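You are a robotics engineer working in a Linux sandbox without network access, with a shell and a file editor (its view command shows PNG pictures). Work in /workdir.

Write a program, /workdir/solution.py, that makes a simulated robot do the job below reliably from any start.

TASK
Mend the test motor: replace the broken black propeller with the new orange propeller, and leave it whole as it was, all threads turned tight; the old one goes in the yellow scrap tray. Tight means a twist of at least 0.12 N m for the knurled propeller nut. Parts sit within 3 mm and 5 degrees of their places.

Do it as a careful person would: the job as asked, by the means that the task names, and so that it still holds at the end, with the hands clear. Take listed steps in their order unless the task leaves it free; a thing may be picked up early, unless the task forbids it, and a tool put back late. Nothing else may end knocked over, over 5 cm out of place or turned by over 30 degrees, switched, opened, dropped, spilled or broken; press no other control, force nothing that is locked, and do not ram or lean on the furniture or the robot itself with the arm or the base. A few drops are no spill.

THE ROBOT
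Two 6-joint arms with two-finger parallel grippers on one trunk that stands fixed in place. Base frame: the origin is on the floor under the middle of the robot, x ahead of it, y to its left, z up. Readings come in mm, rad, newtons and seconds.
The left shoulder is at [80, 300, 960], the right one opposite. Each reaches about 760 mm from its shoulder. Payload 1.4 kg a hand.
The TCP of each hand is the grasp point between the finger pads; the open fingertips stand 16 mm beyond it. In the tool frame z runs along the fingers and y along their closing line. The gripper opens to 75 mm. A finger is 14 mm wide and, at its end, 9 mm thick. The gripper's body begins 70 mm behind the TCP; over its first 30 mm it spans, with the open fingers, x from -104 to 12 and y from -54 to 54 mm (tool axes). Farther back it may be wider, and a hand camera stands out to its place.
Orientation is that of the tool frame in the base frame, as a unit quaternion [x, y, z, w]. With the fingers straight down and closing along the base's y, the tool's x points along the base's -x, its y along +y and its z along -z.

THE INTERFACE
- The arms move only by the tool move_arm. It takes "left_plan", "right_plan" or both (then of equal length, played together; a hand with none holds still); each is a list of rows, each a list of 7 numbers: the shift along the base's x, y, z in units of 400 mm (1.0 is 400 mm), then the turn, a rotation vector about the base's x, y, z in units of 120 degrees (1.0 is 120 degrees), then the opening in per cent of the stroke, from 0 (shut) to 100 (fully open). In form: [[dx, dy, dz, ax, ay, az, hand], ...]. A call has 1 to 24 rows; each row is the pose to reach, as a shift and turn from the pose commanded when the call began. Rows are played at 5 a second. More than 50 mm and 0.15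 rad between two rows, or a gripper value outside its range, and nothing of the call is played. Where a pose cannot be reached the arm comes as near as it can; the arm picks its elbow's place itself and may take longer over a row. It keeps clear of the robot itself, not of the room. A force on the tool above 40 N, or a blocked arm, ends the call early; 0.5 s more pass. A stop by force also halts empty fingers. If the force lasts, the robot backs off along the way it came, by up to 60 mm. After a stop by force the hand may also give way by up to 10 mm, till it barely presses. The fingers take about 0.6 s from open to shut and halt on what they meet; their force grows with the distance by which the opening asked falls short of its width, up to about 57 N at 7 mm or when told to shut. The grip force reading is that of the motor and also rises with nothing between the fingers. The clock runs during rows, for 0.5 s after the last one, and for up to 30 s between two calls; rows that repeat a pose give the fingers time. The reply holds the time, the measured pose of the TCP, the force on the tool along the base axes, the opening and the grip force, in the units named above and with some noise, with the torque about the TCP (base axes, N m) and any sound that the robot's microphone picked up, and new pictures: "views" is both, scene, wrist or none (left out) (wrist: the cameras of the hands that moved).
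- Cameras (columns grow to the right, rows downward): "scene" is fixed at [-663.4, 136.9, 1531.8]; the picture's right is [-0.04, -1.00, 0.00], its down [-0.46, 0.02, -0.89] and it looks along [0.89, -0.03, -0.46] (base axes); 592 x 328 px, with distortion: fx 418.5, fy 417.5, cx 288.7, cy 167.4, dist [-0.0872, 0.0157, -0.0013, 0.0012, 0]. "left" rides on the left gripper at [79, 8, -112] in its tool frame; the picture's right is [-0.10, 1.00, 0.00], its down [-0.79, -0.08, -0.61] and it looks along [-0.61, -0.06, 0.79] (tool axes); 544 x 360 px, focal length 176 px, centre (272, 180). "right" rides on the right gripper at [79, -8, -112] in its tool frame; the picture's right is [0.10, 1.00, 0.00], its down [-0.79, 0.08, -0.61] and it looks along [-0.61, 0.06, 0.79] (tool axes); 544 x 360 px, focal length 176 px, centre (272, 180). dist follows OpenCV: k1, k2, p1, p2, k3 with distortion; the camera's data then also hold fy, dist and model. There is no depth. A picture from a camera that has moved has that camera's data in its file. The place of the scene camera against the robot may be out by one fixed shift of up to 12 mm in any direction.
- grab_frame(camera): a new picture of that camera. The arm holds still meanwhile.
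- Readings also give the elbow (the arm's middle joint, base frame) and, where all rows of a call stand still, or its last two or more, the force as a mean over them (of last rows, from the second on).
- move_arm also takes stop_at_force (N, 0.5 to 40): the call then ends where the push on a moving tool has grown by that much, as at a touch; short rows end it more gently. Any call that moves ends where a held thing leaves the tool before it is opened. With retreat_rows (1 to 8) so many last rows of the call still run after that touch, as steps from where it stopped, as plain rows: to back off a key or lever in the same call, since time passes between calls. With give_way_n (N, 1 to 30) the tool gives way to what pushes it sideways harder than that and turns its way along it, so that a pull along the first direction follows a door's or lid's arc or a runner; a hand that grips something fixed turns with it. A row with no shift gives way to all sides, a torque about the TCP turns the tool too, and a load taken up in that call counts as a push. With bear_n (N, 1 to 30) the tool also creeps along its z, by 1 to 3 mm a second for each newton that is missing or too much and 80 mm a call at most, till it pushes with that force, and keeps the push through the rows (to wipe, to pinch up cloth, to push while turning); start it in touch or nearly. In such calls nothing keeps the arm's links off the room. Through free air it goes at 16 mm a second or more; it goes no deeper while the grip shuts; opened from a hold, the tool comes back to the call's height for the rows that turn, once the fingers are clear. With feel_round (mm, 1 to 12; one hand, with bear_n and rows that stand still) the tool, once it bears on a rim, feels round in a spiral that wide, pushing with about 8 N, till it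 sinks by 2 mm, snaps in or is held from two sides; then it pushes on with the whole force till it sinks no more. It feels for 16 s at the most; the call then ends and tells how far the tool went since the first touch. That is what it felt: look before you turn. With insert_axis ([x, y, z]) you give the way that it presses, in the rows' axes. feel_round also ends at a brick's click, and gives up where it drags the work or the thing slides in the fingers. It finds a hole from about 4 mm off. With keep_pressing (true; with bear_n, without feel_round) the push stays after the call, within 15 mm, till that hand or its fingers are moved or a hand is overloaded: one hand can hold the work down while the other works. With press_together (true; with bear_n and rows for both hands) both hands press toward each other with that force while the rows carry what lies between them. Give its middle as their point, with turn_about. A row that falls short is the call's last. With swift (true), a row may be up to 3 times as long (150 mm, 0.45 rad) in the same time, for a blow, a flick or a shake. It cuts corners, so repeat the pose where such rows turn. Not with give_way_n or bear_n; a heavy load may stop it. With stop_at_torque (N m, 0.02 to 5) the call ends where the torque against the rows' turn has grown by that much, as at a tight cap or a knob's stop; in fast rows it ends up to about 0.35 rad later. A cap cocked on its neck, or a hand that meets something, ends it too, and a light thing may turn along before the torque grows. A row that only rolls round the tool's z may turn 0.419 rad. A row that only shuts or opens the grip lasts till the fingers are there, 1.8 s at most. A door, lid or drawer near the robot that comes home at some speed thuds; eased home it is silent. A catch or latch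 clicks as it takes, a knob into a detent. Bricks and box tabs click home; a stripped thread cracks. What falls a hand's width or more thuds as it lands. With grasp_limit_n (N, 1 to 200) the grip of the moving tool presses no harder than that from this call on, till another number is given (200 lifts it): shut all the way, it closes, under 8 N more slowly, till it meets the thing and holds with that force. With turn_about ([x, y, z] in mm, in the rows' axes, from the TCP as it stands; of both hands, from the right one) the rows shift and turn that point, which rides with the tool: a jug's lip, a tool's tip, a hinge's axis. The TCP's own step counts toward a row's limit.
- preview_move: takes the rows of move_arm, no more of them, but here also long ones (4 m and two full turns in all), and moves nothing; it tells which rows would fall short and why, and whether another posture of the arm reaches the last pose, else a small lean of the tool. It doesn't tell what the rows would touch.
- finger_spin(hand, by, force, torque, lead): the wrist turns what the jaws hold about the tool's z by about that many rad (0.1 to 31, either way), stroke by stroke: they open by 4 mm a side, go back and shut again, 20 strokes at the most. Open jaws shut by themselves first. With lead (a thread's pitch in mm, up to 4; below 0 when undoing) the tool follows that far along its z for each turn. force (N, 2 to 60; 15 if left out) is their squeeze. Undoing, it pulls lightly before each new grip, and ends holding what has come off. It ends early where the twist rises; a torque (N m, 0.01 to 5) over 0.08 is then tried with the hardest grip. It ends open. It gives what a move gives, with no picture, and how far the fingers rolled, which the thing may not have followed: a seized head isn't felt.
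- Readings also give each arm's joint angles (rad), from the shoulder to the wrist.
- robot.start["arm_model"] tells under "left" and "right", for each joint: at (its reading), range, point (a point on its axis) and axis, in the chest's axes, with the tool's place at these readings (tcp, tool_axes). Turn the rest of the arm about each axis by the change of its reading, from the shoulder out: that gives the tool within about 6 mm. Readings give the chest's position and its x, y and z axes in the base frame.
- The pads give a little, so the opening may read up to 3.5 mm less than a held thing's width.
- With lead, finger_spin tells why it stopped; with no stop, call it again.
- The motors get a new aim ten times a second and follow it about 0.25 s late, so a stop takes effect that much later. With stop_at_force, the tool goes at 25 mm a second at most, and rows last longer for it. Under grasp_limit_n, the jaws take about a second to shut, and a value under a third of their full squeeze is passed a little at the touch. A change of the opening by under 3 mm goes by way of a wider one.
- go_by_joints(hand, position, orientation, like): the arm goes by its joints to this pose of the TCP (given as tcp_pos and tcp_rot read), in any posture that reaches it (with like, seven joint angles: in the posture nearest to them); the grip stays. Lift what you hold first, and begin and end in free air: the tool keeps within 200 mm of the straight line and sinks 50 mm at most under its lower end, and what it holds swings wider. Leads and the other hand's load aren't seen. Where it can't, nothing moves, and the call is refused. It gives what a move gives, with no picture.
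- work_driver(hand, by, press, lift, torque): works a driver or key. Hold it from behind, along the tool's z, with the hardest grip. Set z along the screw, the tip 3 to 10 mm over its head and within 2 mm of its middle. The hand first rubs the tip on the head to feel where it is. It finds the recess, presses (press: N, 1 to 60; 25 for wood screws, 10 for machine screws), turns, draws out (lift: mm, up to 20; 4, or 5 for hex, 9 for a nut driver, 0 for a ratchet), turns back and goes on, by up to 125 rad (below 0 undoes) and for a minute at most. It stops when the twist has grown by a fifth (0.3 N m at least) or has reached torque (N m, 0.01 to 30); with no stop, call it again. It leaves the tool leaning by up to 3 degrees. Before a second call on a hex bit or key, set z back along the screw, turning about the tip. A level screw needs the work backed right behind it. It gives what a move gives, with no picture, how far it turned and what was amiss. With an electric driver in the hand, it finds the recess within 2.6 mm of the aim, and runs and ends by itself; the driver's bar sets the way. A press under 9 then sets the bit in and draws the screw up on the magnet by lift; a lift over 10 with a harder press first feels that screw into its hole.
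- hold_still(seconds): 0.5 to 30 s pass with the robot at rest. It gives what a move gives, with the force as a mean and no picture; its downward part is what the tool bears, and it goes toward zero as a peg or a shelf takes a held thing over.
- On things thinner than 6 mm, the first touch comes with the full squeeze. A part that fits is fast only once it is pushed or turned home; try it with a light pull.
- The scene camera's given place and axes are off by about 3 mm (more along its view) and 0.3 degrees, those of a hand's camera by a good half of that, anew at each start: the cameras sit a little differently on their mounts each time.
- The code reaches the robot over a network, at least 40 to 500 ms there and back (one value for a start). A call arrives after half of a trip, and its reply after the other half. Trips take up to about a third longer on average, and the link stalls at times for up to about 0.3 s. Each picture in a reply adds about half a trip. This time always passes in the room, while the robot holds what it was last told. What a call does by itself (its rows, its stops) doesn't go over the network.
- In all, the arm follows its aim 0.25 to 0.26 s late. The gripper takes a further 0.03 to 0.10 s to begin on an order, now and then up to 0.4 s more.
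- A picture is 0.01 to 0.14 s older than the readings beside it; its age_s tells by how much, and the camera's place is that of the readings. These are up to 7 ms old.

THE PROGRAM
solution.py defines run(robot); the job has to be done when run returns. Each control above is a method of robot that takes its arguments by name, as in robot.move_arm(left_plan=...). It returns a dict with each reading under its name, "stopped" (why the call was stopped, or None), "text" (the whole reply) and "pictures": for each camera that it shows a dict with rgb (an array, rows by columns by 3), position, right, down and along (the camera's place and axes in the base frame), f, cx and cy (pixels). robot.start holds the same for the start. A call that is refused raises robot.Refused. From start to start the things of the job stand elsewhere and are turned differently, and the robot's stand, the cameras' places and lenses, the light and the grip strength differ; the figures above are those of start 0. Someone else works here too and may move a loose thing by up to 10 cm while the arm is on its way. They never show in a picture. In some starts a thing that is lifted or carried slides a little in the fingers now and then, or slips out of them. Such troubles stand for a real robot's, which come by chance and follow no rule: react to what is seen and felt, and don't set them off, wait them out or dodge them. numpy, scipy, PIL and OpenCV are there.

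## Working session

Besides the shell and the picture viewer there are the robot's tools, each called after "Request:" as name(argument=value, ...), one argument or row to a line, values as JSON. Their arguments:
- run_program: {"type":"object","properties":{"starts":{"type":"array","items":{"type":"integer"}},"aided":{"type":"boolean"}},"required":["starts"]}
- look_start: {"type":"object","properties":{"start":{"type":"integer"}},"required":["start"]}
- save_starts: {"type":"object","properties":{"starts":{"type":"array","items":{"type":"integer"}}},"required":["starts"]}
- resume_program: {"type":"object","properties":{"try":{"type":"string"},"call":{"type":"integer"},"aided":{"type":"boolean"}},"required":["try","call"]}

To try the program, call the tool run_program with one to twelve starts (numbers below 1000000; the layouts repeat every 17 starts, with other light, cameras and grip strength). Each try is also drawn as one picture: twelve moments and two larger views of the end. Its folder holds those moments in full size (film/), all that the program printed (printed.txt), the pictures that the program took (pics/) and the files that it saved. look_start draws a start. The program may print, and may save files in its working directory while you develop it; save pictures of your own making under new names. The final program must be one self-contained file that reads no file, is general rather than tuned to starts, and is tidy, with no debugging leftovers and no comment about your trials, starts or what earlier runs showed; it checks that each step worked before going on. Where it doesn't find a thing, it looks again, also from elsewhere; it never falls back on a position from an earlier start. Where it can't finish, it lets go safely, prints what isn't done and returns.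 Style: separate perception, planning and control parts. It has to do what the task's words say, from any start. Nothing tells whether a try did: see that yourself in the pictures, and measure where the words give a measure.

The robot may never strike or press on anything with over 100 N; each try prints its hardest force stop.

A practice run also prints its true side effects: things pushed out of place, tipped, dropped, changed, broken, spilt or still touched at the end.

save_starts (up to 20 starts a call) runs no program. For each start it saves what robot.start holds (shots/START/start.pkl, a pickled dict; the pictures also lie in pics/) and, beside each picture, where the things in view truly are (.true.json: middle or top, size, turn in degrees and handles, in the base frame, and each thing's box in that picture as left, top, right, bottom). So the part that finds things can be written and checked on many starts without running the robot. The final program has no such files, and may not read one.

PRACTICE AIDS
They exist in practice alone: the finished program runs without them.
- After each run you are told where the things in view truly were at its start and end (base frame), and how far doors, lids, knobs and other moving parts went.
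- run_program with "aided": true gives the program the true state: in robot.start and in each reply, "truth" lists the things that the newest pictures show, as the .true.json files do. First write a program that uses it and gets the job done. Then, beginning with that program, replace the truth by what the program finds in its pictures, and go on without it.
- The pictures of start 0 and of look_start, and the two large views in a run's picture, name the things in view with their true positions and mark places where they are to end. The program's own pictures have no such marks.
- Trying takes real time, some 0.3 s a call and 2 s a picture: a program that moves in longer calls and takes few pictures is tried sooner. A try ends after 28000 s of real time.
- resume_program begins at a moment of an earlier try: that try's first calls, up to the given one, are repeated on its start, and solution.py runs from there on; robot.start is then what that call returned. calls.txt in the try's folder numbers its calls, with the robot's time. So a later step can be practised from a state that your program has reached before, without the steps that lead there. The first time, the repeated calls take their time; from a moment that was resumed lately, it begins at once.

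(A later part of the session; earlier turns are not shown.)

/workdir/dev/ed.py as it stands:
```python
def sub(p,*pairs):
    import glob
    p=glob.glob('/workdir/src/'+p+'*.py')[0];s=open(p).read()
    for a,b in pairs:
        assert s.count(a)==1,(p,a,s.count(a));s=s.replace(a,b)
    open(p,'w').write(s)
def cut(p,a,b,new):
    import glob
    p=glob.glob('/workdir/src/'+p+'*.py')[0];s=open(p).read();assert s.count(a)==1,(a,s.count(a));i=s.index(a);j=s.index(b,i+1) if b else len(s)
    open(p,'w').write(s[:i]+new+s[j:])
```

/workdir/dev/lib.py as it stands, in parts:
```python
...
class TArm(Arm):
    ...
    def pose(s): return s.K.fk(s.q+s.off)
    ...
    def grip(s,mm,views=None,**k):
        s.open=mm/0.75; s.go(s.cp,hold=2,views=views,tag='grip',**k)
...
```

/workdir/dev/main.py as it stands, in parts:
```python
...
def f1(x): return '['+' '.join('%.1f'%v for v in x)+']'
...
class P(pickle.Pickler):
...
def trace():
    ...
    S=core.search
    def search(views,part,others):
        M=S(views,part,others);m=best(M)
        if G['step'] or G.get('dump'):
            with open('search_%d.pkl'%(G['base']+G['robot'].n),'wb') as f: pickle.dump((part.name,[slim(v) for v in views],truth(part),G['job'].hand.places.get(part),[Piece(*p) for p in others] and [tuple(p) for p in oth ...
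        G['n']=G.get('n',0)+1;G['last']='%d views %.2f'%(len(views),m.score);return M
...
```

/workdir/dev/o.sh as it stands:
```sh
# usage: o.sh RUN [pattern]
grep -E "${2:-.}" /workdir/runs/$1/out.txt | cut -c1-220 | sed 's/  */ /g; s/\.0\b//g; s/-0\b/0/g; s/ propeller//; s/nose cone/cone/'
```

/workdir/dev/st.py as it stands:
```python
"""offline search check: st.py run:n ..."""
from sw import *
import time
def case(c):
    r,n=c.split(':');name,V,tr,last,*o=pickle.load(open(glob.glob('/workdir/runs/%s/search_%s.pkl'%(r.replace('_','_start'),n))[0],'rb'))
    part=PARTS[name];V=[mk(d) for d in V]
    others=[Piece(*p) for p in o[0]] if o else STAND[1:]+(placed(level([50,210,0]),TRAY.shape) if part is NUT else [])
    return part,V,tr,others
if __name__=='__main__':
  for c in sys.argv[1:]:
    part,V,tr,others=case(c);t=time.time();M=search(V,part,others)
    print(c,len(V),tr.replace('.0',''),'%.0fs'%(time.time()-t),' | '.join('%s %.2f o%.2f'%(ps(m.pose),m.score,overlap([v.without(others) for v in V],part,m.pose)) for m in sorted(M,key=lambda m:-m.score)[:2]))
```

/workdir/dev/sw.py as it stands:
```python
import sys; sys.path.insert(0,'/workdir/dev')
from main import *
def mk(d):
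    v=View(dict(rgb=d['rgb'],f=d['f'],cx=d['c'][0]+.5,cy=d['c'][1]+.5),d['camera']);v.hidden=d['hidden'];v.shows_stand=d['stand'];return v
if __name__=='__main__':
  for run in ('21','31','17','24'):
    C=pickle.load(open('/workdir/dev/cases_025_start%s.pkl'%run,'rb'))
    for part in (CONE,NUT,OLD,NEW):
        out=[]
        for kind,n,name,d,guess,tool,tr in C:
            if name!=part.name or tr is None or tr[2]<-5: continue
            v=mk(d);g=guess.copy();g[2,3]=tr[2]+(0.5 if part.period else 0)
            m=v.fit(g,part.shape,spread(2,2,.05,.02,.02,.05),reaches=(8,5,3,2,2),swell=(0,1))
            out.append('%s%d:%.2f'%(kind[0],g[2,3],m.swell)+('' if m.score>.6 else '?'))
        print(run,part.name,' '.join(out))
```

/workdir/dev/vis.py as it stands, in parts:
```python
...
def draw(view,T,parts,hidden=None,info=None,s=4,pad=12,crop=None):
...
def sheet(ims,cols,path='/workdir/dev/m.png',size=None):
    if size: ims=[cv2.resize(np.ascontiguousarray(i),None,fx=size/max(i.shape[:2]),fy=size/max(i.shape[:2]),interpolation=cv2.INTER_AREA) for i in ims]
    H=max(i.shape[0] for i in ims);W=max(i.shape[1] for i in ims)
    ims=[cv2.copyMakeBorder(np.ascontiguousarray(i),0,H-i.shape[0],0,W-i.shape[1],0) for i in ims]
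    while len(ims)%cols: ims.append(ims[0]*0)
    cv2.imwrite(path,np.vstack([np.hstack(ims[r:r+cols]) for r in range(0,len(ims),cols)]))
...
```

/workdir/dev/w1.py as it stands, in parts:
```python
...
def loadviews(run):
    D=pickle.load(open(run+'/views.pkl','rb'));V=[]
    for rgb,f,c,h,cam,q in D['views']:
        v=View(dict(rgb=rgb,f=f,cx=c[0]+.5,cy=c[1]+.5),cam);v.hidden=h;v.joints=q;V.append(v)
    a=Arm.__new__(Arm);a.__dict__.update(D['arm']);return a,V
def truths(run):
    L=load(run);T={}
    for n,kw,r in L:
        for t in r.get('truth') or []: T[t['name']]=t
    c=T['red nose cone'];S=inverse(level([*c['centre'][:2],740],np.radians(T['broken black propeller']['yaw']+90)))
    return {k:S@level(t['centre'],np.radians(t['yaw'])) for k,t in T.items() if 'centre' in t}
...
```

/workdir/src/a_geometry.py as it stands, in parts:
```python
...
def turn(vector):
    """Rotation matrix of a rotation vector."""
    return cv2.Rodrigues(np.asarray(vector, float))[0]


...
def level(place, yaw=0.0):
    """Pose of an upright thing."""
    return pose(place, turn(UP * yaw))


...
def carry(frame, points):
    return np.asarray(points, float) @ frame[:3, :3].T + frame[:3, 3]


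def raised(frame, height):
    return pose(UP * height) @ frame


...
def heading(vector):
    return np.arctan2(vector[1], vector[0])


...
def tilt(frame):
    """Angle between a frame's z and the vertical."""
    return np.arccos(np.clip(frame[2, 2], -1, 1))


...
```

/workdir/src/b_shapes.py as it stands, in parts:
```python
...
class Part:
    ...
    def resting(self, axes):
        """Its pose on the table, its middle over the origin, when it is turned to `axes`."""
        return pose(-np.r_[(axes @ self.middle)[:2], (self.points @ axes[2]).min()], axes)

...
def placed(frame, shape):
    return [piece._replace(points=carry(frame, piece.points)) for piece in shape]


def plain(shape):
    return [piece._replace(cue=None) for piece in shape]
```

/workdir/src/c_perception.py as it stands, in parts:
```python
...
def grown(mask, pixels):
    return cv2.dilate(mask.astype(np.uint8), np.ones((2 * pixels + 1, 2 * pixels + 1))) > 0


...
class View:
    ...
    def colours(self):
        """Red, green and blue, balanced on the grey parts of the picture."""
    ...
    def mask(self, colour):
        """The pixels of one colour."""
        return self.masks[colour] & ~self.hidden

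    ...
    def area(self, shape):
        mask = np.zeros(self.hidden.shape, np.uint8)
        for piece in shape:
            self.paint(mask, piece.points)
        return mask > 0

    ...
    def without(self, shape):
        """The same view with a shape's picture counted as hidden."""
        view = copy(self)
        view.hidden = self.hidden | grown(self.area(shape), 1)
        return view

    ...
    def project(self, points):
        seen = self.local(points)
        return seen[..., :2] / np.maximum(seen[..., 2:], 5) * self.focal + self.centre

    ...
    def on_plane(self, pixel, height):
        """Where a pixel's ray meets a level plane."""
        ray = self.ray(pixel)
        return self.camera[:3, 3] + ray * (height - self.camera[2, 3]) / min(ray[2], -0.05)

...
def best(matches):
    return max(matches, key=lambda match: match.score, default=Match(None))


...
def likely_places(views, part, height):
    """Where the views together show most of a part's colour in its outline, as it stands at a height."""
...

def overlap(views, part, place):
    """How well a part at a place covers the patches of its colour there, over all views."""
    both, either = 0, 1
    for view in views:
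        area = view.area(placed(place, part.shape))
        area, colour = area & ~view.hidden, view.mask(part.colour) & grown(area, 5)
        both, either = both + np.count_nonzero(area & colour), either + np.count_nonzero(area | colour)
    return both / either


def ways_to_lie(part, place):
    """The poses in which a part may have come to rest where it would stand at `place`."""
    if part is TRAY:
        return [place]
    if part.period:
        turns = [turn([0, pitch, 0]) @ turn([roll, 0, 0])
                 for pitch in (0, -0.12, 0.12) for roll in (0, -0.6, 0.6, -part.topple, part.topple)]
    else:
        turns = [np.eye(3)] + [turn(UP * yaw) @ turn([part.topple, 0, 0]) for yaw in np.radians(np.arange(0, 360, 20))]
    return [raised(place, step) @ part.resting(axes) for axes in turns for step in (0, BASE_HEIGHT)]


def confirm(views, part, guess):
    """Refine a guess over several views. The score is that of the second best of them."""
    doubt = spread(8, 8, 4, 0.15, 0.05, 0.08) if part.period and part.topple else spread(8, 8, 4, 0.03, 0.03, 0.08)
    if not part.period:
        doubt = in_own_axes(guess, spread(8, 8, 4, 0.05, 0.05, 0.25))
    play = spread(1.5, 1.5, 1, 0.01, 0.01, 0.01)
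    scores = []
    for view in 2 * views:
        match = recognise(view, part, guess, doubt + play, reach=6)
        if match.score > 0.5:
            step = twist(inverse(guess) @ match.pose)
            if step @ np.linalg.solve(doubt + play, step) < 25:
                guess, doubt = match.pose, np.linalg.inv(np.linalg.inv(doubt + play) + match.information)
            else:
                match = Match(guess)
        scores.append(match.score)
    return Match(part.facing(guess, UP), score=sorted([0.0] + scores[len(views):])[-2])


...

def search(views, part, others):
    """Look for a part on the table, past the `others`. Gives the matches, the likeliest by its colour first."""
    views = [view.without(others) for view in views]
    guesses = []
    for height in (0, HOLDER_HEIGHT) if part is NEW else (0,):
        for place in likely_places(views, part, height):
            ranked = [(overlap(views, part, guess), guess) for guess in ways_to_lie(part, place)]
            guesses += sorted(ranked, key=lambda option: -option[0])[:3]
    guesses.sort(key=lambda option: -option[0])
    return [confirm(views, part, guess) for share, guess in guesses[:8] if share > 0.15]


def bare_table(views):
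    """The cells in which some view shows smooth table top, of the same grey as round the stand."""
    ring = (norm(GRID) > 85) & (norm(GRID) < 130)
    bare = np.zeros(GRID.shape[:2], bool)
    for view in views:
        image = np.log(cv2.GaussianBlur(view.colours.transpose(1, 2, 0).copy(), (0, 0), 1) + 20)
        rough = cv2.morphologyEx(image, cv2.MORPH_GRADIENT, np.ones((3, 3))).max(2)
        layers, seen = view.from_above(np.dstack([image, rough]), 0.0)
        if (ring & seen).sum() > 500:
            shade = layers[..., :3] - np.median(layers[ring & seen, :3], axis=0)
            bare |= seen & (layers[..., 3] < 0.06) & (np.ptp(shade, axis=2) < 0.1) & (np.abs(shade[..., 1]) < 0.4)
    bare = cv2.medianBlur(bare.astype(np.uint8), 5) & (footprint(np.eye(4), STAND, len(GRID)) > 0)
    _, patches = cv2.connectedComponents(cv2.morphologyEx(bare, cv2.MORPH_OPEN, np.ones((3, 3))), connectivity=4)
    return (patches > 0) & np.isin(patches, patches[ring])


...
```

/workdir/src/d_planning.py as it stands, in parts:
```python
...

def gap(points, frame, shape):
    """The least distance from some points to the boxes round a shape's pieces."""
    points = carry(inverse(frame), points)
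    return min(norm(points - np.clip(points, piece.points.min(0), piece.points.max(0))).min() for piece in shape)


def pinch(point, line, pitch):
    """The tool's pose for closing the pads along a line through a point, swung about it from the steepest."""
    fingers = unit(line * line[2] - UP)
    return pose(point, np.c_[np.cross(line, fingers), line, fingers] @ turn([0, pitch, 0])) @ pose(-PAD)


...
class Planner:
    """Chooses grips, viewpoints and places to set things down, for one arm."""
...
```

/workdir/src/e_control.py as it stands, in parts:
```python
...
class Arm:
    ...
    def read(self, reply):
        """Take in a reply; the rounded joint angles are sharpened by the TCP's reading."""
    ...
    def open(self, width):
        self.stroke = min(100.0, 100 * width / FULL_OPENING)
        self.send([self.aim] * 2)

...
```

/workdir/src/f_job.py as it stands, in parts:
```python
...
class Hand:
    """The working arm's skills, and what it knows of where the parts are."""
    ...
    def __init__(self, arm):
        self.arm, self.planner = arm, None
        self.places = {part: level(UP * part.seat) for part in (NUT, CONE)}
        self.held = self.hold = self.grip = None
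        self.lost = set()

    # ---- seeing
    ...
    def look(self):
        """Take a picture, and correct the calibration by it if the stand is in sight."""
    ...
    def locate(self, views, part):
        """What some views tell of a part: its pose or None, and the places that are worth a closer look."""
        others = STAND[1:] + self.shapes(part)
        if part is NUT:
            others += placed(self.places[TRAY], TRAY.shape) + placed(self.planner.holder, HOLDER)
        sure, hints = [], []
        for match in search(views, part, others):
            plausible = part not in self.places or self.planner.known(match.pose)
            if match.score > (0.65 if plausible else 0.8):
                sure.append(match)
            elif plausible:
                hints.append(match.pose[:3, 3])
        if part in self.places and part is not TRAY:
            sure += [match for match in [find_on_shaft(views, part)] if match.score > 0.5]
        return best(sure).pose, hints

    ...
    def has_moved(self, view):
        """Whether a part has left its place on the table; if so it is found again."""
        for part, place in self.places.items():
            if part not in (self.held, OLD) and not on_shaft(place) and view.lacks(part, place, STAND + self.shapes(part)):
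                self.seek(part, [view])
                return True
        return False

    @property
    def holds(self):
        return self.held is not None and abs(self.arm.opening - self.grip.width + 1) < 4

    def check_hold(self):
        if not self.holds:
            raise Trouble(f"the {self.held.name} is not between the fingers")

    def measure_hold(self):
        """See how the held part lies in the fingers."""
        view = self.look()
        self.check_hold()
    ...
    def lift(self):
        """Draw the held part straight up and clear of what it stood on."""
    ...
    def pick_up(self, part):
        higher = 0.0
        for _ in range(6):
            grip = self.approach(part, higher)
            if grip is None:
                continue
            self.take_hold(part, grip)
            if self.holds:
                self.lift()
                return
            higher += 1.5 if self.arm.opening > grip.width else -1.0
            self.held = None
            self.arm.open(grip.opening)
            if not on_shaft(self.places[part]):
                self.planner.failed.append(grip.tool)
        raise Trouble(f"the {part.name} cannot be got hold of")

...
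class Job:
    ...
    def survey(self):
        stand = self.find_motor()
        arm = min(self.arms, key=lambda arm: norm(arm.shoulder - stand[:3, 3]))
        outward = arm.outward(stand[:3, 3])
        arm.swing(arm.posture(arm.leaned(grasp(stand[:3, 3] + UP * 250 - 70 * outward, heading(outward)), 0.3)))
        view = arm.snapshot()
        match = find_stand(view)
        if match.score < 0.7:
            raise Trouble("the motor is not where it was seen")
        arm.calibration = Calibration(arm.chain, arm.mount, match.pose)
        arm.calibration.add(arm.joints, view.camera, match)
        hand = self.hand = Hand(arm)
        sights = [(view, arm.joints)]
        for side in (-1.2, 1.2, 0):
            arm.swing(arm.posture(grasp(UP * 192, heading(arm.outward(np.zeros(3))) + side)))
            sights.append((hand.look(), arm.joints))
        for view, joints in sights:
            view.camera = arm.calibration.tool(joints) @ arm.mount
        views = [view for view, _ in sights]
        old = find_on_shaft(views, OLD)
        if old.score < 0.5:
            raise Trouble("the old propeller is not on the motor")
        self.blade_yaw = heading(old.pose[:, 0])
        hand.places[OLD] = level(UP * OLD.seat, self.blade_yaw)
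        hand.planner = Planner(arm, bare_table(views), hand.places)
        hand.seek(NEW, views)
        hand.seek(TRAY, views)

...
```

Request:
run_program(
  starts=[79,80,85],
  aided=true,
)

```text
start 79: the program ran to its end; ended at 2129 s after 679 calls; force stops 0; side effects: servo yellow tipped; prop nut on the floor; servo yellow was pushed out of place; servo yellow is still touched; picture: runs/034_start79/film.png
truly, at the start (base frame, mm): orange propeller middle [609.0, -56.0, 771.0], turned -107.0 degrees; red nose cone middle [450.0, -60.0, 871.0], turned -90.0 degrees; broken black propeller middle [450.0, -50.0, 843.0], turned -90.0 degrees; scrap tray top [500.0, 150.0, 744.0], turned -90.0 degrees; yellow servo middle [555.0, -340.0, 763.0], turned -93.0 degrees; plywood deck middle [425.0, -470.0, 781.0], turned -90.0 degrees; green servo middle [555.0, -400.0, 763.0], turned -88.0 degrees; yellow scrap tray middle [500.0, 150.0, 755.0], turned -90.0 degrees; red servo middle [555.0, -460.0, 763.0], turned -86.0 degrees; white servo horn middle [640.0, -345.0, 757.0], turned -90.0 degrees; white servo horn middle [640.0, -400.0, 757.0], turned -90.0 degrees; horn holder middle [640.0, -400.0, 748.0], turned -90.0 degrees; white servo horn middle [640.0, -455.0, 757.0], turned -90.0 degrees; propeller holder middle [609.0, -56.0, 759.0], turned -107.0 degrees; black clamp strap middle [595.0, -560.0, 747.0], turned -87.0 degrees; blue radio battery middle [390.0, -645.0, 752.0], turned -85.0 degrees
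truly, at the end (base frame, mm): orange propeller middle [609.0, -56.0, 771.0], turned -107.0 degrees; red nose cone middle [448.0, -208.0, 761.0], turned 0.0 degrees; broken black propeller middle [448.0, -51.0, 843.0], turned -76.0 degrees; scrap tray top [500.0, 150.0, 744.0], turned -90.0 degrees; yellow servo middle [415.0, -186.0, 765.0], turned -48.0 degrees; propeller holder middle [609.0, -56.0, 759.0], turned -107.0 degrees; yellow scrap tray middle [500.0, 150.0, 755.0], turned -90.0 degrees; green servo middle [555.0, -400.0, 763.0], turned -88.0 degrees; white servo horn middle [640.0, -345.0, 757.0], turned -90.0 degrees; plywood deck middle [425.0, -470.0, 781.0], turned -90.0 degrees; white servo horn middle [640.0, -400.0, 757.0], turned -90.0 degrees; red servo middle [555.0, -460.0, 763.0], turned -86.0 degrees; horn holder middle [640.0, -400.0, 748.0], turned -90.0 degrees; white servo horn middle [640.0, -455.0, 757.0], turned -90.0 degrees; propeller leaflet middle [764.0, 13.0, 873.0], turned -90.0 degrees; black clamp strap middle [595.0, -560.0, 747.0], turned -87.0 degrees

start 80: the program ran to its end; ended at 483 s after 215 calls; force stops 0; side effects: prop nut on the floor; picture: runs/034_start80/film.png
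truly, at the start (base frame, mm): orange propeller middle [491.0, 88.0, 771.0], turned -19.0 degrees; red nose cone middle [361.0, 134.0, 871.0], turned -45.0 degrees; broken black propeller middle [354.0, 141.0, 843.0], turned -45.0 degrees; propeller leaflet middle [536.0, 402.0, 873.0], turned -43.0 degrees; yellow scrap tray middle [247.0, 318.0, 755.0], turned -45.0 degrees; propeller holder middle [491.0, 88.0, 759.0], turned -19.0 degrees; plywood deck middle [633.0, -173.0, 781.0], turned -45.0 degrees; blue radio battery middle [732.0, -322.0, 752.0], turned -40.0 degrees; yellow servo middle [633.0, 11.0, 763.0], turned -48.0 degrees; white servo horn middle [696.0, 67.0, 757.0], turned -45.0 degrees; grey receiver middle [781.0, -272.0, 752.0], turned -49.0 degrees; green servo middle [675.0, -32.0, 763.0], turned -43.0 degrees; red servo middle [718.0, -74.0, 763.0], turned -41.0 degrees
truly, at the end (base frame, mm): orange propeller middle [491.0, 88.0, 771.0], turned -19.0 degrees; broken black propeller middle [354.0, 141.0, 843.0], turned -47.0 degrees; propeller holder middle [491.0, 88.0, 759.0], turned -19.0 degrees; yellow servo middle [633.0, 11.0, 763.0], turned -48.0 degrees; green servo middle [675.0, -32.0, 763.0], turned -43.0 degrees; plywood deck middle [633.0, -173.0, 781.0], turned -45.0 degrees; white servo horn middle [696.0, 67.0, 757.0], turned -45.0 degrees; red servo middle [718.0, -74.0, 763.0], turned -41.0 degrees; yellow scrap tray middle [247.0, 318.0, 755.0], turned -45.0 degrees; horn holder middle [735.0, 28.0, 748.0], turned -45.0 degrees; propeller leaflet middle [536.0, 402.0, 873.0], turned -43.0 degrees; blue radio battery middle [732.0, -322.0, 752.0], turned -40.0 degrees; grey receiver middle [781.0, -272.0, 752.0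], turned -49.0 degrees

start 85: the program ran to its end; ended at 731 s after 298 calls; force stops 0; side effects: prop nut on the floor; picture: runs/034_start85/film.png
truly, at the start (base frame, mm): orange propeller middle [584.0, 179.0, 771.0], turned -38.0 degrees; red nose cone middle [396.0, 170.0, 871.0], turned -45.0 degrees; broken black propeller middle [389.0, 176.0, 843.0], turned -45.0 degrees; yellow scrap tray middle [283.0, 354.0, 755.0], turned -45.0 degrees; propeller leaflet middle [584.0, 440.0, 873.0], turned -48.0 degrees; propeller holder middle [584.0, 179.0, 759.0], turned -38.0 degrees; plywood deck middle [668.0, -138.0, 781.0], turned -45.0 degrees; yellow servo middle [668.0, 46.0, 763.0], turned -48.0 degrees; blue radio battery middle [767.0, -286.0, 752.0], turned -40.0 degrees; white servo horn middle [732.0, 103.0, 757.0], turned -45.0 degrees; green servo middle [711.0, 4.0, 763.0], turned -43.0 degrees
truly, at the end (base frame, mm): orange propeller middle [584.0, 179.0, 771.0], turned -38.0 degrees; red nose cone middle [430.0, 298.0, 761.0], turned -4.0 degrees; broken black propeller middle [389.0, 176.0, 843.0], turned -45.0 degrees; scrap tray top [283.0, 354.0, 744.0], turned -45.0 degrees; yellow scrap tray middle [283.0, 354.0, 755.0], turned -45.0 degrees; propeller leaflet middle [584.0, 440.0, 873.0], turned -48.0 degrees; plywood deck middle [668.0, -138.0, 781.0], turned -45.0 degrees; propeller holder middle [584.0, 179.0, 759.0], turned -38.0 degrees; blue radio battery middle [767.0, -286.0, 752.0], turned -40.0 degrees
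```

```bash
cd /workdir && for r in 79 80 85; do echo == $r; sh dev/o.sh 034_start$r 'ishap|FAIL|END|MISS|DROP|FOUND nut|Trace|Error|settle|NOT|took nut|nowhere|spot nut' | cut -c1-110; done
```

```text
== 79
 178 427 spot nut [-76 -124 0] y105 t0
 202 474 took nut [-77.3 -125.6 19.5] y-84 t0.6 square op 22.7
 212 493 DROP 0 [0.1 -1.1 148.4] y84 t0.3
 233 561 FOUND nut [84.1 -278.3 11.8] y-94 t86.7 6 6 views 0.82
 251 598 took nut [97.6 -278.4 27.4] y176 t0.4 askew op 19.1
 254 604 spot nut [-54.2 -114.3 5.7] y-45 t32.1
 264 639 spot nut [-54.4 -114.4 6] y-45 t34.4
 294 736 FOUND nut [-50.7 -115.5 26.8] y133 t85.7 7 6 views 0.67
 301 752 MISSES nut [-47.4 -110.9 26.8] y134 t85.7 
 320 818 FOUND nut [-50.4 -116.2 27.1] y-47 t87.7 7 6 views 0.68
 327 834 MISSES nut [-51 -114.1 27.1] y-46 t87.7 
 337 867 FOUND nut [-35.5 -117.8 19.4] y-138 t88.8 3 4 views 0.65
 342 886 MISSES nut [-35.5 -117.8 19.4] y-138 t88.8 
Mishap: the nut is nowhere to be seen.
 388 1066 FOUND nut [-41.6 -121.4 -3.2] y-1 t1.3 TRUE [-379 -260 -740] y-102 t0 2 3 views 0.67
 393 1087 MISSES nut [-41.6 -121.4 -3.2] y-1 t1.3 
 421 1201 FOUND nut [-59.3 -116.7 3.6] y4 t3.4 11 6 views 0.68
 425 1216 MISSES nut [-59.3 -116.7 3.6] y4 t3.4 
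 441 1272 FOUND nut [-58.1 -122.9 21.4] y-3 t0.7 6 6 views 0.67
 446 1288 MISSES nut [-58.1 -122.9 21.4] y-3 t0.7 
 455 1315 FOUND nut [-59.2 -123.9 18.3] y-3 t0.8 3 4 views 0.65
 459 1327 MISSES nut [-59.2 -123.9 18.3] y-3 t0.8 
Mishap: the nut is nowhere to be seen.
 515 1537 FOUND nut [-47.5 -112 30.8] y133 t88.7 6 6 views 0.74
 522 1554 MISSES nut [-50.8 -114.3 30.7] y134 t88.7 
 539 1614 FOUND nut [-38.7 -120.7 -7.8] y2 t1.1 6 6 views 0.69
 544 1632 MISSES nut [-38.7 -120.7 -7.8] y2 t1.1 
 563 1702 FOUND nut [-56.8 -121.1 20.3] y0 t0 7 6 views 0.67
 567 1715 MISSES nut [-56.8 -121.1 20.3] y0 t0 TRUE [-379 -260 -740] y-102 t0
 577 1747 FOUND nut [-57.1 -121.4 17.2] y-3 t0.9 4 5 views 0.65
 581 1760 MISSES nut [-57.1 -121.4 17.2] y-3 t0.9 TRUE [-379 -260 -740] y-102 t0
 599 1819 FOUND nut [-46.2 -110.1 30.6] y-42 t90 TRUE [-379 -260 -740] y-102 t0 8 6 views 0.83
 606 1838 MISSES nut [-49.2 -111.2 30.6] y-41 t90 
Mishap: the nut is nowhere to be seen.
 671 2100 FOUND nut [-31.7 -103.4 15.2] y-50 t89 TRUE [-379 -260 -740] y-102 t0 7 6 views 0.74
Mishap: there is no way to grip the nut.
 679 2129 FAILED
== 80
 166 370 spot nut [116 -4 0] y-60 t0
 187 405 took nut [117.1 -5 19.3] y107 t0.1 square op 22.4
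 195 419 DROP 0 [0.7 0.7 140.9] y-97 t0.3
 215 483 the nut is nowhere to be seen 
== 85
Mishap: the arm was stopped (stopped in row 9 (left hand): the held thing left the tool; the commanded pose is
 165 388 spot nut [-88 -4 0] y-90 t0
 186 430 took nut [-88.3 -2.6 18.5] y84 t0.6 square op 22.3
 195 445 DROP 0 [0 -1.3 164.8] y-120 t0.6
 216 515 FOUND nut [-59.3 -166.9 13.6] y-81 t89.8 TRUE [-53 -166.2 5] y-83 t90 7 6 views 0.90
 226 539 took nut [-52.3 -166 20.3] y-173 t17.2 askew op 22.5
 229 545 spot nut [-100 -73.7 4.2] y180 t22.9
 245 592 FOUND nut [-95.9 -81.9 0.3] y-5 t0.8 TRUE [-96.2 -80.6 0] y-142 t180 1 2 views 0.80
 257 618 took nut [-96.5 -80.4 18.7] y127 t0.3 square op 22.6
 270 638 DROP 1 [-3.3 2 157.6] y-11 t0.2
 298 730 the nut is nowhere to be seen 
```

```bash
cd /workdir && python - <<'E'
import re,glob
for f in sorted(glob.glob('runs/02[5-9]*/out.txt')+glob.glob('runs/03*/out.txt')):
    o=[];part=None;first=0
    for l in open(f):
        m=re.search(r'took (\S+)',l)
        if m: part=m.group(1);first=1
        if 'screw' in l: part='nut';first=1
        m=re.search(r'^ *(\d+).*hold \[(.*?)\] d \[(.*?)\] at \[(.*?)\](.*TRUE \[(.*?)\])?',l)
        if m:
            d=[float(x) for x in m.group(3).split()];at=[float(x) for x in m.group(4).split()];tr=m.group(6) and [float(x) for x in m.group(6).split()]
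            dz=tr[2]-at[2] if tr else 0
            if max(map(abs,d[:3]))>(3 if first else 2) or max(map(abs,d[3:]))>(5 if first else 3) or abs(dz)>4: o.append('%s %s%s d%s dz%.0f'%(m.group(1),part[:4],'*'*first,[round(x) for x in d],dz))
            first=0
        if 'left the tool' in l or 'not between' in l: o.append('OUT:'+str(part))
    print(f[5:-8],'; '.join(o[:7]).replace(', ',','))
E
sh dev/o.sh 034_start85 | grep -B2 -A5 ishap | cut -c1-130; sh dev/o.sh 029_start41 | tail -12 | cut -c1-130
```

```text
025_start17 OUT:nut; OUT:nut
025_start21 
025_start24 OUT:nut; OUT:nut
025_start31 
026_start34 
026_start35 209 blac d[-2,0,1,0,-1,0] dz0
026_start36 196 blac d[-3,0,0,0,-1,0] dz-1
026_start37 
026_start39 215 blac d[-3,0,0,0,-1,-5] dz-1; 269 oran d[0,0,0,0,0,-4] dz-1; OUT:nut
026_start40 
027_start34 
028_start34 
029_start41 
029_start42 
029_start44 
029_start47 59 oran* d[0,0,-2,1,5,-1] dz-7
029_start49 
029_start50 
030_start51 53 nose* d[-1,0,0,0,0,0] dz-28; 58 nose d[0,0,0,0,0,0] dz-4; 112 nose* d[1,0,0,0,-1,0] dz-28; 116 nose d[1,0,0,0,-1,0] dz-27; 146 nose* d[0,0,0,0,0,0] dz-28; 210 nose* d[0,0,0,1,0,0] dz-28; 214 nose d[1,0,0,0,0,0] dz-27
030_start53 55 nose* d[-2,0,1,0,-1,0] dz-28; 114 nose* d[0,0,0,0,0,0] dz-23
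031_start54 
031_start58 
031_start59 
031_start61 
033_start62 OUT:nut
033_start63 OUT:nut
033_start64 212 blac d[-2,0,0,0,-1,0] dz2; 257 oran* d[1,0,0,0,3,-1] dz-9; 261 oran d[1,0,1,0,1,0] dz-14
033_start65 208 blac d[-3,0,1,0,-1,0] dz-1
033_start76 166 nut d[-3,0,0,0,0,0] dz-4; 194 blac d[-2,0,0,0,-1,-4] dz-3; 221 oran d[0,0,0,0,0,0] dz4; 251 oran d[0,0,2,0,-3,0] dz-4; 253 oran d[0,0,1,0,0,0] dz-5
033_start77 
034_start79 
034_start80 
034_start85 OUT:nose; 229 nut* d[0,0,0,0,0,0] dz-8
 27 72 hold [0 0.1 20] d [0.1 0.1 0 0.1 0.2 0] at [0.3 0.3 153.4] y0 t0.4 TRUE [0.7 0.7 153] y-90 t0
 27 72 spot cone [116 68 0.4] y30 t0
Mishap: the arm was stopped (stopped in row 9 (left hand): the held thing left the tool; the commanded pose is now the measured on
 39 102 FOUND cone [115.8 66.7 0.8] y1 t0.7 TRUE [114.6 66.5 0] y-49 t0 1 2 views 1.00
 50 129 screw 3.20 M 0.06 lag 11 z 128.1 op 21.8 [2.9, 0.7, 0.2]
 60 152 screw 3.20 M 0.04 lag 16 z 128.2 op 22 [1.7, -1.6, 0.9]
 71 176 screw 3.20 M 0.06 lag 8 z 128.8 op 21.8 [3.1, -1.9, 0.1]
 81 198 screw 3.20 M 0.06 lag 10 z 129 op 21.8 [2.1, -1.4, 0.4]
 25 63 heard: pop
 27 64 hold [0.4 0.3 20.1] d [0.2 0.3 0.1 0 -1 0] at [0.3 0.4 153.8] y0 t0.8 TRUE [0 0 154] y-90 t0
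 27 64 spot cone [-28 -136 0] y-90 t0
 29 72 mode 2 from [-29.1 -135.6 69.3] y-90 t0.1
 31 74 DROPPED cone to [-29.4 -135.3 111.5] y161 t0.8
 34 79 TRUE [-29 -135 0] y179 t0
 37 87 TRUE [-29 -135 0] y179 t0
 39 92 TRUE [-29 -135 0] y179 t0
 41 96 TRUE [-29 -135 0] y179 t0
 46 107 sees orange [83.5 -120.6 27.4] y80 t1.1 TRUE [83 -121 25.5] y-99 t0
 49 110 sees orange [83.6 -121.2 26.5] y80 t1.3 TRUE [83 -121 25.5] y-99 t0
 53 116 took orange [93.8 -74.2 40] y81 t17.2 askew op 18.7
```

```bash
cd /workdir/dev && ls ../runs/034_start*/search_* | sed 's/.*034_start//; s/.search_/:/; s/.pkl//' | sort -t: -k1,1n -k2,2n | tr '\n' ' ' | cut -c1-900; echo; python st.py 034_79:233 034_79:294 034_79:388 034_79:599 034_85:216 034_85:213 034_85:245 034_85:298 034_80:215; python - <<'E'
from st import *
ims=[]
for c in ('034_79:233','034_85:216'):
    part,V,tr,others=case(c);m=best(search(V,part,others))
    for v in V:
        u=v.project(carry(m.pose,part.middle)).astype(int);x,y=np.clip(u,30,[514,330]);ims.append(draw(v,[(m.pose,part.shape)],3,crop=(x-30,y-30,x+30,y+30)))
        a=v.area(placed(m.pose,part.shape))&v.mask('brass');g=v.colours.mean(0);print(c,np.median(v.colours[:,a],axis=1).round() if a.any() else None,end=' ')
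    print()
sheet(ims,6)
E
```

```text
79:14 79:222 79:224 79:226 79:228 79:231 79:233 79:262 79:264 79:279 79:282 79:285 79:288 79:290 79:292 79:294 79:305 79:308 79:311 79:314 79:316 79:318 79:320 79:331 79:334 79:337 79:347 79:350 79:352 79:354 79:356 79:360 79:362 79:364 79:366 79:369 79:371 79:373 79:375 79:377 79:380 79:385 79:388 79:398 79:401 79:403 79:405 79:407 79:410 79:412 79:414 79:416 79:419 79:421 79:429 79:432 79:434 79:436 79:438 79:441 79:450 79:453 79:455 79:463 79:467 79:469 79:471 79:473 79:476 79:478 79:480 79:482 79:485 79:487 79:489 79:492 79:494 79:498 79:503 79:506 79:509 79:511 79:513 79:515 79:526 79:529 79:532 79:535 79:537 79:539 79:549 79:552 79:554 79:556 79:558 79:561 79:563 79:570 79:573 79:575 79:577 79:584 79:586 79:589 79:591 79:593 79:595 79:597 79:599 79:610 79:613 79:616 79:619 79:621 79:623 79:625 79:628 79:632 79:634 79:636 79:638 79:641 79:643 79:645 79:647 79:649 79:652 79:657 79:66

034_79:233 6  3s [84.1 -278.3 11.8] y-94 t86.7 0.82 o0.59 | [84.0 -278.3 12.0] y85 t86.7 0.82 o0.60
034_79:294 6  3s [-50.7 -115.5 26.8] y133 t85.7 0.67 o0.51 | [-50.7 -116.7 28.1] y-51 t87.3 0.62 o0.52
034_79:388 3  TRUE [-379 -260 -740] y-102 t0 1s [-41.6 -121.4 -3.2] y-1 t1.3 0.67 o0.43 | [-40.7 -121.2 -5.1] y-2 t1.1 0.66 o0.43
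034_79:599 6  TRUE [-379 -260 -740] y-102 t0 2s [-46.2 -110.1 30.6] y-42 t90.0 0.83 o0.46 | [-43.5 -112.0 6.2] y4 t1.3 0.56 o0.44
034_85:216 6  TRUE [-53 -166.2 5] y-83 t90 2s [-59.3 -166.9 13.6] y-81 t89.8 0.90 o0.66 | [-59.3 -166.9 13.6] y99 t89.7 0.90 o0.66
034_79:233 None 034_79:233 [179. 145.  30.] 034_79:233 [196. 159.  35.] 034_79:233 [178. 142.  32.] 034_79:233 [205. 169.  60.] 034_79:233 [201. 163.  43.] 
034_85:216 None 034_85:216 [75. 64. 28.] 034_85:216 [123.  97.  42.] 034_85:216 [111.  83.  32.] 034_85:216 [125.  97.  41.] 034_85:216 None Traceback (most recent call last):
  File "/workdir/dev/st.py", line 11, in <module>
    part,V,tr,others=case(c);t=time.time();M=search(V,part,others)
                     ~~~~^^^
  File "/workdir/dev/st.py", line 5, in case
    r,n=c.split(':');name,V,tr,last,*o=pickle.load(open(glob.glob('/workdir/runs/%s/search_%s.pkl'%(r.replace('_','_start'),n))[0],'rb'))
                                                        ~~~~~~~~~~~~~~~~~~~~~~~~~~~~~~~~~~~~~~~~~~~~~~~~~~~~~~~~~~~~~~~~~~~~~~~^^^
IndexError: list index out of range
```

View /workdir/dev/m.png

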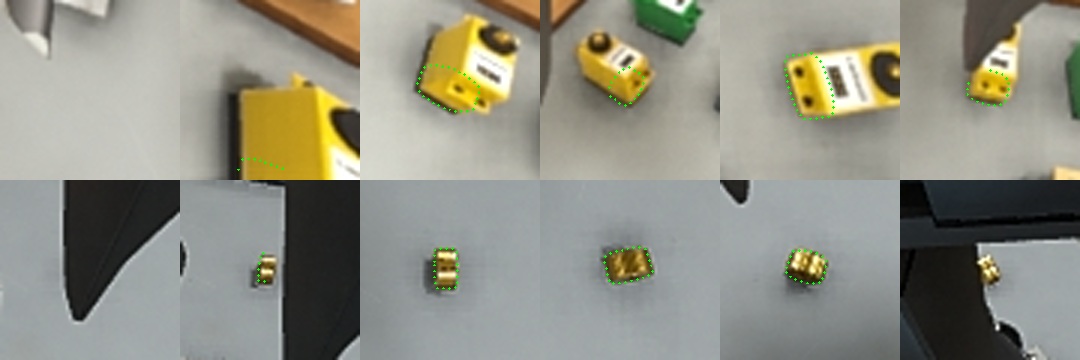

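```bash
cd /workdir/dev && python - <<'E'
from ed import *
cut('c','def search','def bare_table','''def search(views, part, others):
    """Look for a part on the table, past the `others`. Gives the matches, the likeliest by its colour first."""
    views, guesses = [view.without(others) for view in views], []
    heights = (0, HOLDER_HEIGHT) if part is NEW else (0,)
    for height in heights:
        for place in likely_places(views, part, height):
            ranked = [(overlap(views, part, guess), guess) for guess in ways_to_lie(part, place)]
            guesses += sorted(ranked, key=lambda option: -option[0])[:3]
    guesses.sort(key=lambda option: -option[0])
    least = 0.3 if part.period else 0.55
    matches = [confirm(views, part, guess) for share, guess in guesses[:8] if share > least - 0.15]
    return [match for match in matches if overlap(views, part, match.pose) > least
            and -7 < carry(match.pose, part.points)[:, 2].min() < max(heights) + 14]


''')
sub('f',('''        for match in search(views, part, others):
''','''        for match in search(views, part, others):
            if not part.period and overlap(self.first_views, part, match.pose) > 0.25:
                continue
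'''),
('''        self.lost = set()
''','''        self.lost, self.first_views = set(), []
'''),
('''        views = [view for view, _ in sights]
''','''        views = hand.first_views = [view for view, _ in sights]
'''),
('''        """What some views tell of a part: its pose or None, and the places that are worth a closer look."""
''','''        """What some views tell of a part: its pose or None, and the places that are worth a closer look.

        What looks like the nut or the cone but was there while they were on the motor is something else.
        """
'''),
('''            if self.holds:
                self.lift()
                return
''','''            if self.holds_within(2.2):
                self.lift()
                return
'''),
('''    @property
    def holds(self):
        return self.held is not None and abs(self.arm.opening - self.grip.width + 1) < 4
''','''    def holds(self, play=4.0):
        """Whether the fingers stand as far apart as the part is wide; the pads give by about 1 mm."""
        return self.held is not None and abs(self.arm.opening - self.grip.width + 1) < play
'''),('self.holds_within(2.2)','self.holds(2.2)'),('if not self.holds:','if not self.holds():'),('''        if self.holds:
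            self.lift()''','''        if self.holds():
            self.lift()'''))
E
grep -n "holds" ../src/f_job.py; python st.py 034_79:233 034_79:294 034_79:599 034_85:216 034_85:245 033_62:179 031_54:45 030_51:40 030_51:99 030_51:196
cat > w3.py <<'E'
"""offline grips for awkward places"""
from w1 import *
from main import ps,f1
def tl(t): return f1(t[:3,3])+' y%.0f l%.0f'%(np.degrees(heading(-t[:,0])),180-np.degrees(tilt(t)))
def setup(run):
    a,V=loadviews(run);T=truths(run);h=Hand(a);P=Planner(a,bare_table(V),h.places);h.planner=P;h.places[OLD]=level(UP*98,np.pi/2)
    n=T['orange propeller'];h.places[NEW]=raised(n,-5);P.holder=raised(n,-31);h.places[TRAY]=raised(T['yellow scrap tray'],-15)@level(0,np.pi/2);return h,P
if __name__=='__main__':
  rng=np.random.default_rng(1)
  for run in ('17','18','20','29'):
    h,P=setup('../runs/024_start'+run);del h.places[CONE]
    for part in (NUT,CONE,NEW):
        if part is NEW: h.places.pop(OLD,0)
        bad=[];n=0
        while n<14:
            ly=rng.random()<(0.3 if part.period else 0.6);p=level([*rng.uniform(-90,90,2),0],rng.uniform(-3.2,3.2))
            if rng.random()<0.3: p=level([*P.holder[:2,3],0])@level(p[:3,3]*0.6,heading(p[:,0]))
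            if abs(p[0,3])<50 and abs(p[1,3])<60: p=raised(p,7.3)
            p=p@part.resting(turn([part.topple*ly,0,0]));pts=carry(p,part.points)
            if part.period: pts=carry(p,np.c_[np.arange(-100,101,4.),np.zeros(51),np.full(51,6)])
            g=min(gap(pts,np.eye(4),STAND[2:]),gap(pts,P.holder,HOLDER))
            if g<(6 if part.period else 0.5) or g>15 or np.abs(p[:2,3]).max()<25: continue
            n+=1;h.places[part]=p;G=P.grip(part,p)
            if G is None: bad.append('%s%s'%(f1(p[:2,3]),'L'*ly))
        del h.places[part];print(run,part.name,len(bad),*bad)
E
time python w3.py
```

```text
118:    def holds(self, play=4.0):
123:        if not self.holds():
214:            if self.holds(2.2):
324:        if self.holds():
034_79:233 6  3s [84.1 -278.3 11.8] y-94 t86.7 0.82 o0.59 | [84.0 -278.3 12.0] y85 t86.7 0.82 o0.60
034_79:294 6  3s [105.5 -343.5 -0.9] y7 t0.6 0.44 o0.63 | [184.0 -270.0 0.0] y0 t0.0 0.00 o0.58
034_79:599 6  TRUE [-379 -260 -740] y-102 t0 2s [184.0 -268.0 0.0] y0 t0.0 0.00 o0.62 | [102.0 -344.0 0.0] y0 t0.0 0.00 o0.60
034_85:216 6  TRUE [-53 -166.2 5] y-83 t90 2s [-59.3 -166.9 13.6] y-81 t89.8 0.90 o0.66 | [-59.3 -166.9 13.6] y99 t89.7 0.90 o0.66
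034_85:245 2  TRUE [-96.2 -80.6 0] y-142 t180 1s [-95.9 -81.9 -0.3] y-5 t0.8 0.80 o0.81 | [99.9 -282.9 0.8] y2 t0.4 0.00 o0.59
033_62:179 2  TRUE [134 -47 5] y-38 t90 1s [129.6 -51.8 11.3] y147 t87.5 0.71 o0.71 | [129.4 -51.6 11.3] y-36 t87.4 0.00 o0.70
031_54:45 6  TRUE [69 -33 4.5] y-104 t84 6s [63.6 -32.5 10.3] y76 t80.7 0.85 o0.39 | [63.6 -31.6 10.9] y76 t80.6 0.85 o0.39
030_51:40 2  TRUE [89.8 95.5 -6] y-5 t109 1s [99.3 81.1 22.3] y-117 t108.8 0.45 o0.73 | [121.0 -385.7 21.6] y-58 t108.5 0.43 o0.58
030_51:99 2  TRUE [68.6 89.8 -6] y7 t109 1s [119.6 -386.3 22.6] y-57 t107.5 0.50 o0.60 | [72.0 80.7 5.3] y-5 t2.1 0.42 o0.65
030_51:196 2  TRUE [74.2 85.6 -6] y-148 t109 1s [77.5 76.7 8.4] y-9 t1.4 0.49 o0.69 | [123.6 -396.5 29.5] y-80 t108.9 0.49 o0.60
Still running in the background as job /tmp/bash_jobs.1000/cab810bf66e4 (pid 2015).
```

```bash
cd /workdir/dev && python - <<'E'
from st import *
ims=[]
for c in ('030_51:40','030_51:99','030_51:196'):
    part,V,tr,others=case(c);M=[m for m in search(V,part,others) if m.pose[1,3]>0];print(c,[(ps(m.pose),round(m.score,2)) for m in M]);m=M[0]
    for v in V:
        u=v.project(carry(m.pose,part.middle)).astype(int);x,y=np.clip(u,30,[514,330]);ims.append(draw(v,[(m.pose,part.shape)],3,crop=(x-30,y-30,x+30,y+30)))
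sheet(ims,6)
E
sh o.sh 030_start51 'FOUND|search' | sed -n '3,12p'
```

```text
030_51:40 [('[99.3 81.1 22.3] y-117 t108.8', np.float64(0.45)), ('[82.4 88.5 6.9] y0 t3.8', 0.0), ('[99.0 80.8 22.3] y-119 t108.9', np.float64(0.4))]
030_51:99 [('[78.8 99.3 22.3] y-35 t108.5', np.float64(0.42)), ('[79.2 98.6 29.7] y-35 t108.6', np.float64(0.35)), ('[72.0 80.7 5.3] y-5 t2.1', np.float64(0.42))]
030_51:196 [('[82.0 96.9 23.0] y-21 t108.7', np.float64(0.36)), ('[77.5 76.7 8.4] y-9 t1.4', np.float64(0.49)), ('[82.2 96.6 30.3] y-22 t108.7', np.float64(0.35))]
 14 37 search 4 1.00 [50.8 207.7 1.1] y0 t1
 14 37 FOUND scrap tray [50.8 207.7 1.1] y0 t1 
 40 98 search 2 1.00 [74.9 82.7 20.2] y-140 t107.8
 40 98 FOUND cone [74.9 82.7 20.2] y-140 t107.8 TRUE [89.8 95.5 -6] y-5 t109
 69 152 search 2 0.00 [104 -400 0] y0 t0
 72 162 search 3 0.40 [88.9 -401.6 25.4] y175 t108.2
 74 170 search 4 1.00 [108.9 78.6 0.1] y-7 t0.7
 74 170 FOUND cone [108.9 78.6 0.1] y-7 t0.7 TRUE [108.2 78.5 0] y119 t0
 99 222 search 2 0.97 [70.2 69.5 21.9] y-88 t109.3
 99 222 FOUND cone [70.2 69.5 21.9] y-88 t109.3 TRUE [68.6 89.8 -6] y7 t109
```

View /workdir/dev/m.png

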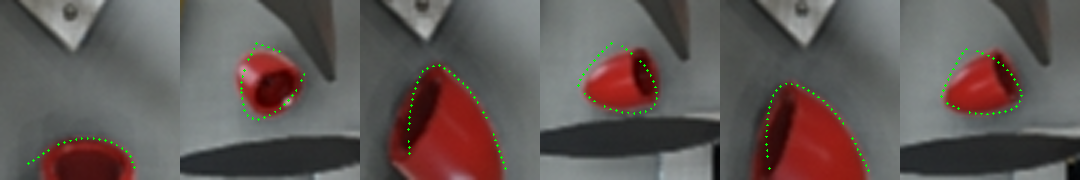

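```bash
cd /workdir/dev && python - <<'E'
from ed import *
cut('c','def overlap','def ways_to_lie','''def patches(views, part, place):
    """For each view, the pixels of a part at a place and those of its colour round there."""
    for view in views:
        area = view.area(placed(place, part.shape))
        yield view, area & ~view.hidden, view.mask(part.colour) & grown(area, 5)


def overlap(views, part, place):
    """How well a part at a place covers the patches of its colour there, over all views."""
    counts = [(np.count_nonzero(area & colour), np.count_nonzero(area | colour))
              for _, area, colour in patches(views, part, place)]
    both, either = np.sum(counts, axis=0)
    return both / max(either, 1)


def centred(views, part, place):
    """A place shifted along the table to the middle of the patches of a part's colour."""
    shift, total, height = np.zeros(3), 1, carry(place, part.middle)[2]
    for view, area, colour in patches(views, part, place):
        weight = np.count_nonzero(area & colour)
        if weight:
            seen, drawn = (cv2.findNonZero(mask.astype(np.uint8)).mean((0, 1)) for mask in (colour, area))
            shift, total = shift + weight * (view.on_plane(seen, height) - view.on_plane(drawn, height)), total + weight
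    return pose(shift / total) @ place


''')
cut('c','def ways_to_lie','def confirm','''def ways_to_lie(views, part, place):
    """The poses in which a part may have come to rest where it would stand at `place`."""
    if part is TRAY:
        return [place]
    if part.period:
        turns = [turn([0, pitch, 0]) @ turn([roll, 0, 0])
                 for pitch in (0, -0.12, 0.12) for roll in (0, -0.6, 0.6, -part.topple, part.topple)]
        return [raised(place, step) @ part.resting(axes) for axes in turns for step in (0, BASE_HEIGHT)]
    place = raised(place, BASE_HEIGHT * (gap(place[:3, 3], np.eye(4), STAND[:1]) < BASE_HEIGHT + 1))
    turns = [np.eye(3)] + [turn(UP * yaw) @ turn([part.topple, 0, 0]) for yaw in np.radians(np.arange(0, 360, 20))]
    return [centred(views, part, place @ part.resting(axes)) for axes in turns]


''')
sub('c',('ways_to_lie(part, place)]','ways_to_lie(views, part, place)]'),("key=lambda option: -option[0])[:3]","key=lambda option: -option[0])[:4]"))
s=open('../src/d_planning.py').read();i=s.index('def gap(');j=s.index('def pinch(');g=s[i:j]
sub('d',(g,''))
sub('b',('def plain(shape):',g+'def plain(shape):'))
E
python st.py 030_51:40 030_51:99 030_51:196 030_51:127 030_51:225 030_51:293 030_53:40 030_53:100 034_85:216 033_62:179; cat /tmp/bash_jobs.1000/cab810bf66e4/stdout | tail -13
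```

```text
030_51:40 2  TRUE [89.8 95.5 -6] y-5 t109 1s [99.3 81.1 22.3] y-117 t108.8 0.43 o0.73 | [112.9 -390.4 22.2] y-40 t108.9 0.43 o0.64
030_51:99 2  TRUE [68.6 89.8 -6] y7 t109 2s [70.1 69.5 22.0] y-178 t109.5 1.00 o0.78 | [70.0 69.5 22.0] y-179 t109.5 1.00 o0.78
030_51:196 2  TRUE [74.2 85.6 -6] y-148 t109 2s [79.9 65.6 21.9] y-167 t109.1 1.00 o0.78 | [79.8 65.6 22.0] y-168 t109.2 1.00 o0.78
030_51:127 2  TRUE [114.6 83.4 -6] y-11 t109 1s [109.3 62.0 20.7] y164 t108.0 0.00 o0.84 | [109.3 62.0 20.6] y164 t107.8 0.00 o0.83
030_51:225 2  TRUE [116.7 81.3 -6] y-176 t109 1s [111.0 59.5 20.5] y164 t108.2 0.00 o0.82 | [111.0 59.5 20.5] y164 t108.2 0.00 o0.82
030_51:293 2  TRUE [61.5 87 -6] y98 t109 2s [50.2 71.0 21.7] y144 t108.1 0.76 o0.74 | [50.3 70.9 21.6] y144 t108.1 0.76 o0.73
030_53:40 2  TRUE [-60 -96 -6] y-8 t109 2s [-64.2 -76.5 19.7] y10 t109.4 1.00 o0.75 | [-64.2 -76.4 19.6] y10 t109.2 1.00 o0.75
030_53:100 4  TRUE [48 -176 -6] y-83 t109 2s [62.9 -161.6 17.4] y-37 t107.3 0.97 o0.81 | [62.7 -161.5 17.5] y-36 t107.6 0.97 o0.81
034_85:216 6  TRUE [-53 -166.2 5] y-83 t90 3s [-59.3 -166.9 13.6] y99 t89.7 0.90 o0.66 | [-59.3 -166.9 13.6] y-81 t89.8 0.90 o0.66
033_62:179 2  TRUE [134 -47 5] y-38 t90 2s [135.4 -46.0 0.6] y5 t0.6 0.46 o0.57 | [128.8 -51.1 11.5] y-41 t87.7 0.00 o0.69
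123:        if not self.holds():
214:            if self.holds(2.2):
324:        if self.holds():
034_79:233 6  3s [84.1 -278.3 11.8] y-94 t86.7 0.82 o0.59 | [84.0 -278.3 12.0] y85 t86.7 0.82 o0.60
034_79:294 6  3s [105.5 -343.5 -0.9] y7 t0.6 0.44 o0.63 | [184.0 -270.0 0.0] y0 t0.0 0.00 o0.58
034_79:599 6  TRUE [-379 -260 -740] y-102 t0 2s [184.0 -268.0 0.0] y0 t0.0 0.00 o0.62 | [102.0 -344.0 0.0] y0 t0.0 0.00 o0.60
034_85:216 6  TRUE [-53 -166.2 5] y-83 t90 2s [-59.3 -166.9 13.6] y-81 t89.8 0.90 o0.66 | [-59.3 -166.9 13.6] y99 t89.7 0.90 o0.66
034_85:245 2  TRUE [-96.2 -80.6 0] y-142 t180 1s [-95.9 -81.9 -0.3] y-5 t0.8 0.80 o0.81 | [99.9 -282.9 0.8] y2 t0.4 0.00 o0.59
033_62:179 2  TRUE [134 -47 5] y-38 t90 1s [129.6 -51.8 11.3] y147 t87.5 0.71 o0.71 | [129.4 -51.6 11.3] y-36 t87.4 0.00 o0.70
031_54:45 6  TRUE [69 -33 4.5] y-104 t84 6s [63.6 -32.5 10.3] y76 t80.7 0.85 o0.39 | [63.6 -31.6 10.9] y76 t80.6 0.85 o0.39
030_51:40 2  TRUE [89.8 95.5 -6] y-5 t109 1s [99.3 81.1 22.3] y-117 t108.8 0.45 o0.73 | [121.0 -385.7 21.6] y-58 t108.5 0.43 o0.58
030_51:99 2  TRUE [68.6 89.8 -6] y7 t109 1s [119.6 -386.3 22.6] y-57 t107.5 0.50 o0.60 | [72.0 80.7 5.3] y-5 t2.1 0.42 o0.65
030_51:196 2  TRUE [74.2 85.6 -6] y-148 t109 1s [77.5 76.7 8.4] y-9 t1.4 0.49 o0.69 | [123.6 -396.5 29.5] y-80 t108.9 0.49 o0.60
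```

```bash
kill -- -$(cat /tmp/bash_jobs.1000/cab810bf66e4/pid); cd /workdir/dev && cat > prof.py <<'E'
from w3 import *
import cProfile,pstats
h,P=setup('../runs/024_start18');del h.places[CONE]
def f():
    for p in (level([45,10,7.3]),level([-10,70,0]),level([60,30,0],1)@NUT.resting(turn([1.57,0,0]))):
        h.places[NUT]=p;t=time.time();G=P.grip(NUT,p);print(ps(p),G and tl(G.tool),time.time()-t)
cProfile.run('f()','/tmp/p');pstats.Stats('/tmp/p').sort_stats('cumtime').print_stats(12)
E
python prof.py | cut -c1-150 | grep -v '^$' | sed 's/.workdir.src.//'
```

```text
[45.0 10.0 7.3] y0 t0.0 None 26.743298053741455
[-10.0 70.0 0.0] y0 t0.0 [-15.3 72.0 20.1] y159 l34 21.67349910736084
[55.0 33.2 11.5] y57 t90.0 None 4.979097604751587
Mon Dec 21 17:46:34 2026    /tmp/p
         20603820 function calls (20599610 primitive calls) in 53.397 seconds
   Ordered by: cumulative time
   List reduced from 171 to 12 due to restriction <12>
   ncalls  tottime  percall  cumtime  percall filename:lineno(function)
        1    0.000    0.000   53.396   53.396 {built-in method builtins.exec}
        1    0.000    0.000   53.396   53.396 <string>:1(<module>)
        1    0.000    0.000   53.396   53.396 /workdir/dev/prof.py:4(f)
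        3    0.022    0.007   53.395   17.798 d_planning.py:126(grip)
      624    0.009    0.000   49.222    0.079 d_planning.py:89(reach)
      624    0.053    0.000   48.904    0.078 e_control.py:77(solve)
     4628    0.081    0.000   47.490    0.010 c_perception.py:451(joints)
     4628    3.314    0.001   47.104    0.010 a_geometry.py:151(solve)
    67778    8.172    0.000   24.440    0.000 a_geometry.py:137(motion)
    67064    3.903    0.000   13.203    0.000 a_geometry.py:39(rotvec)
```

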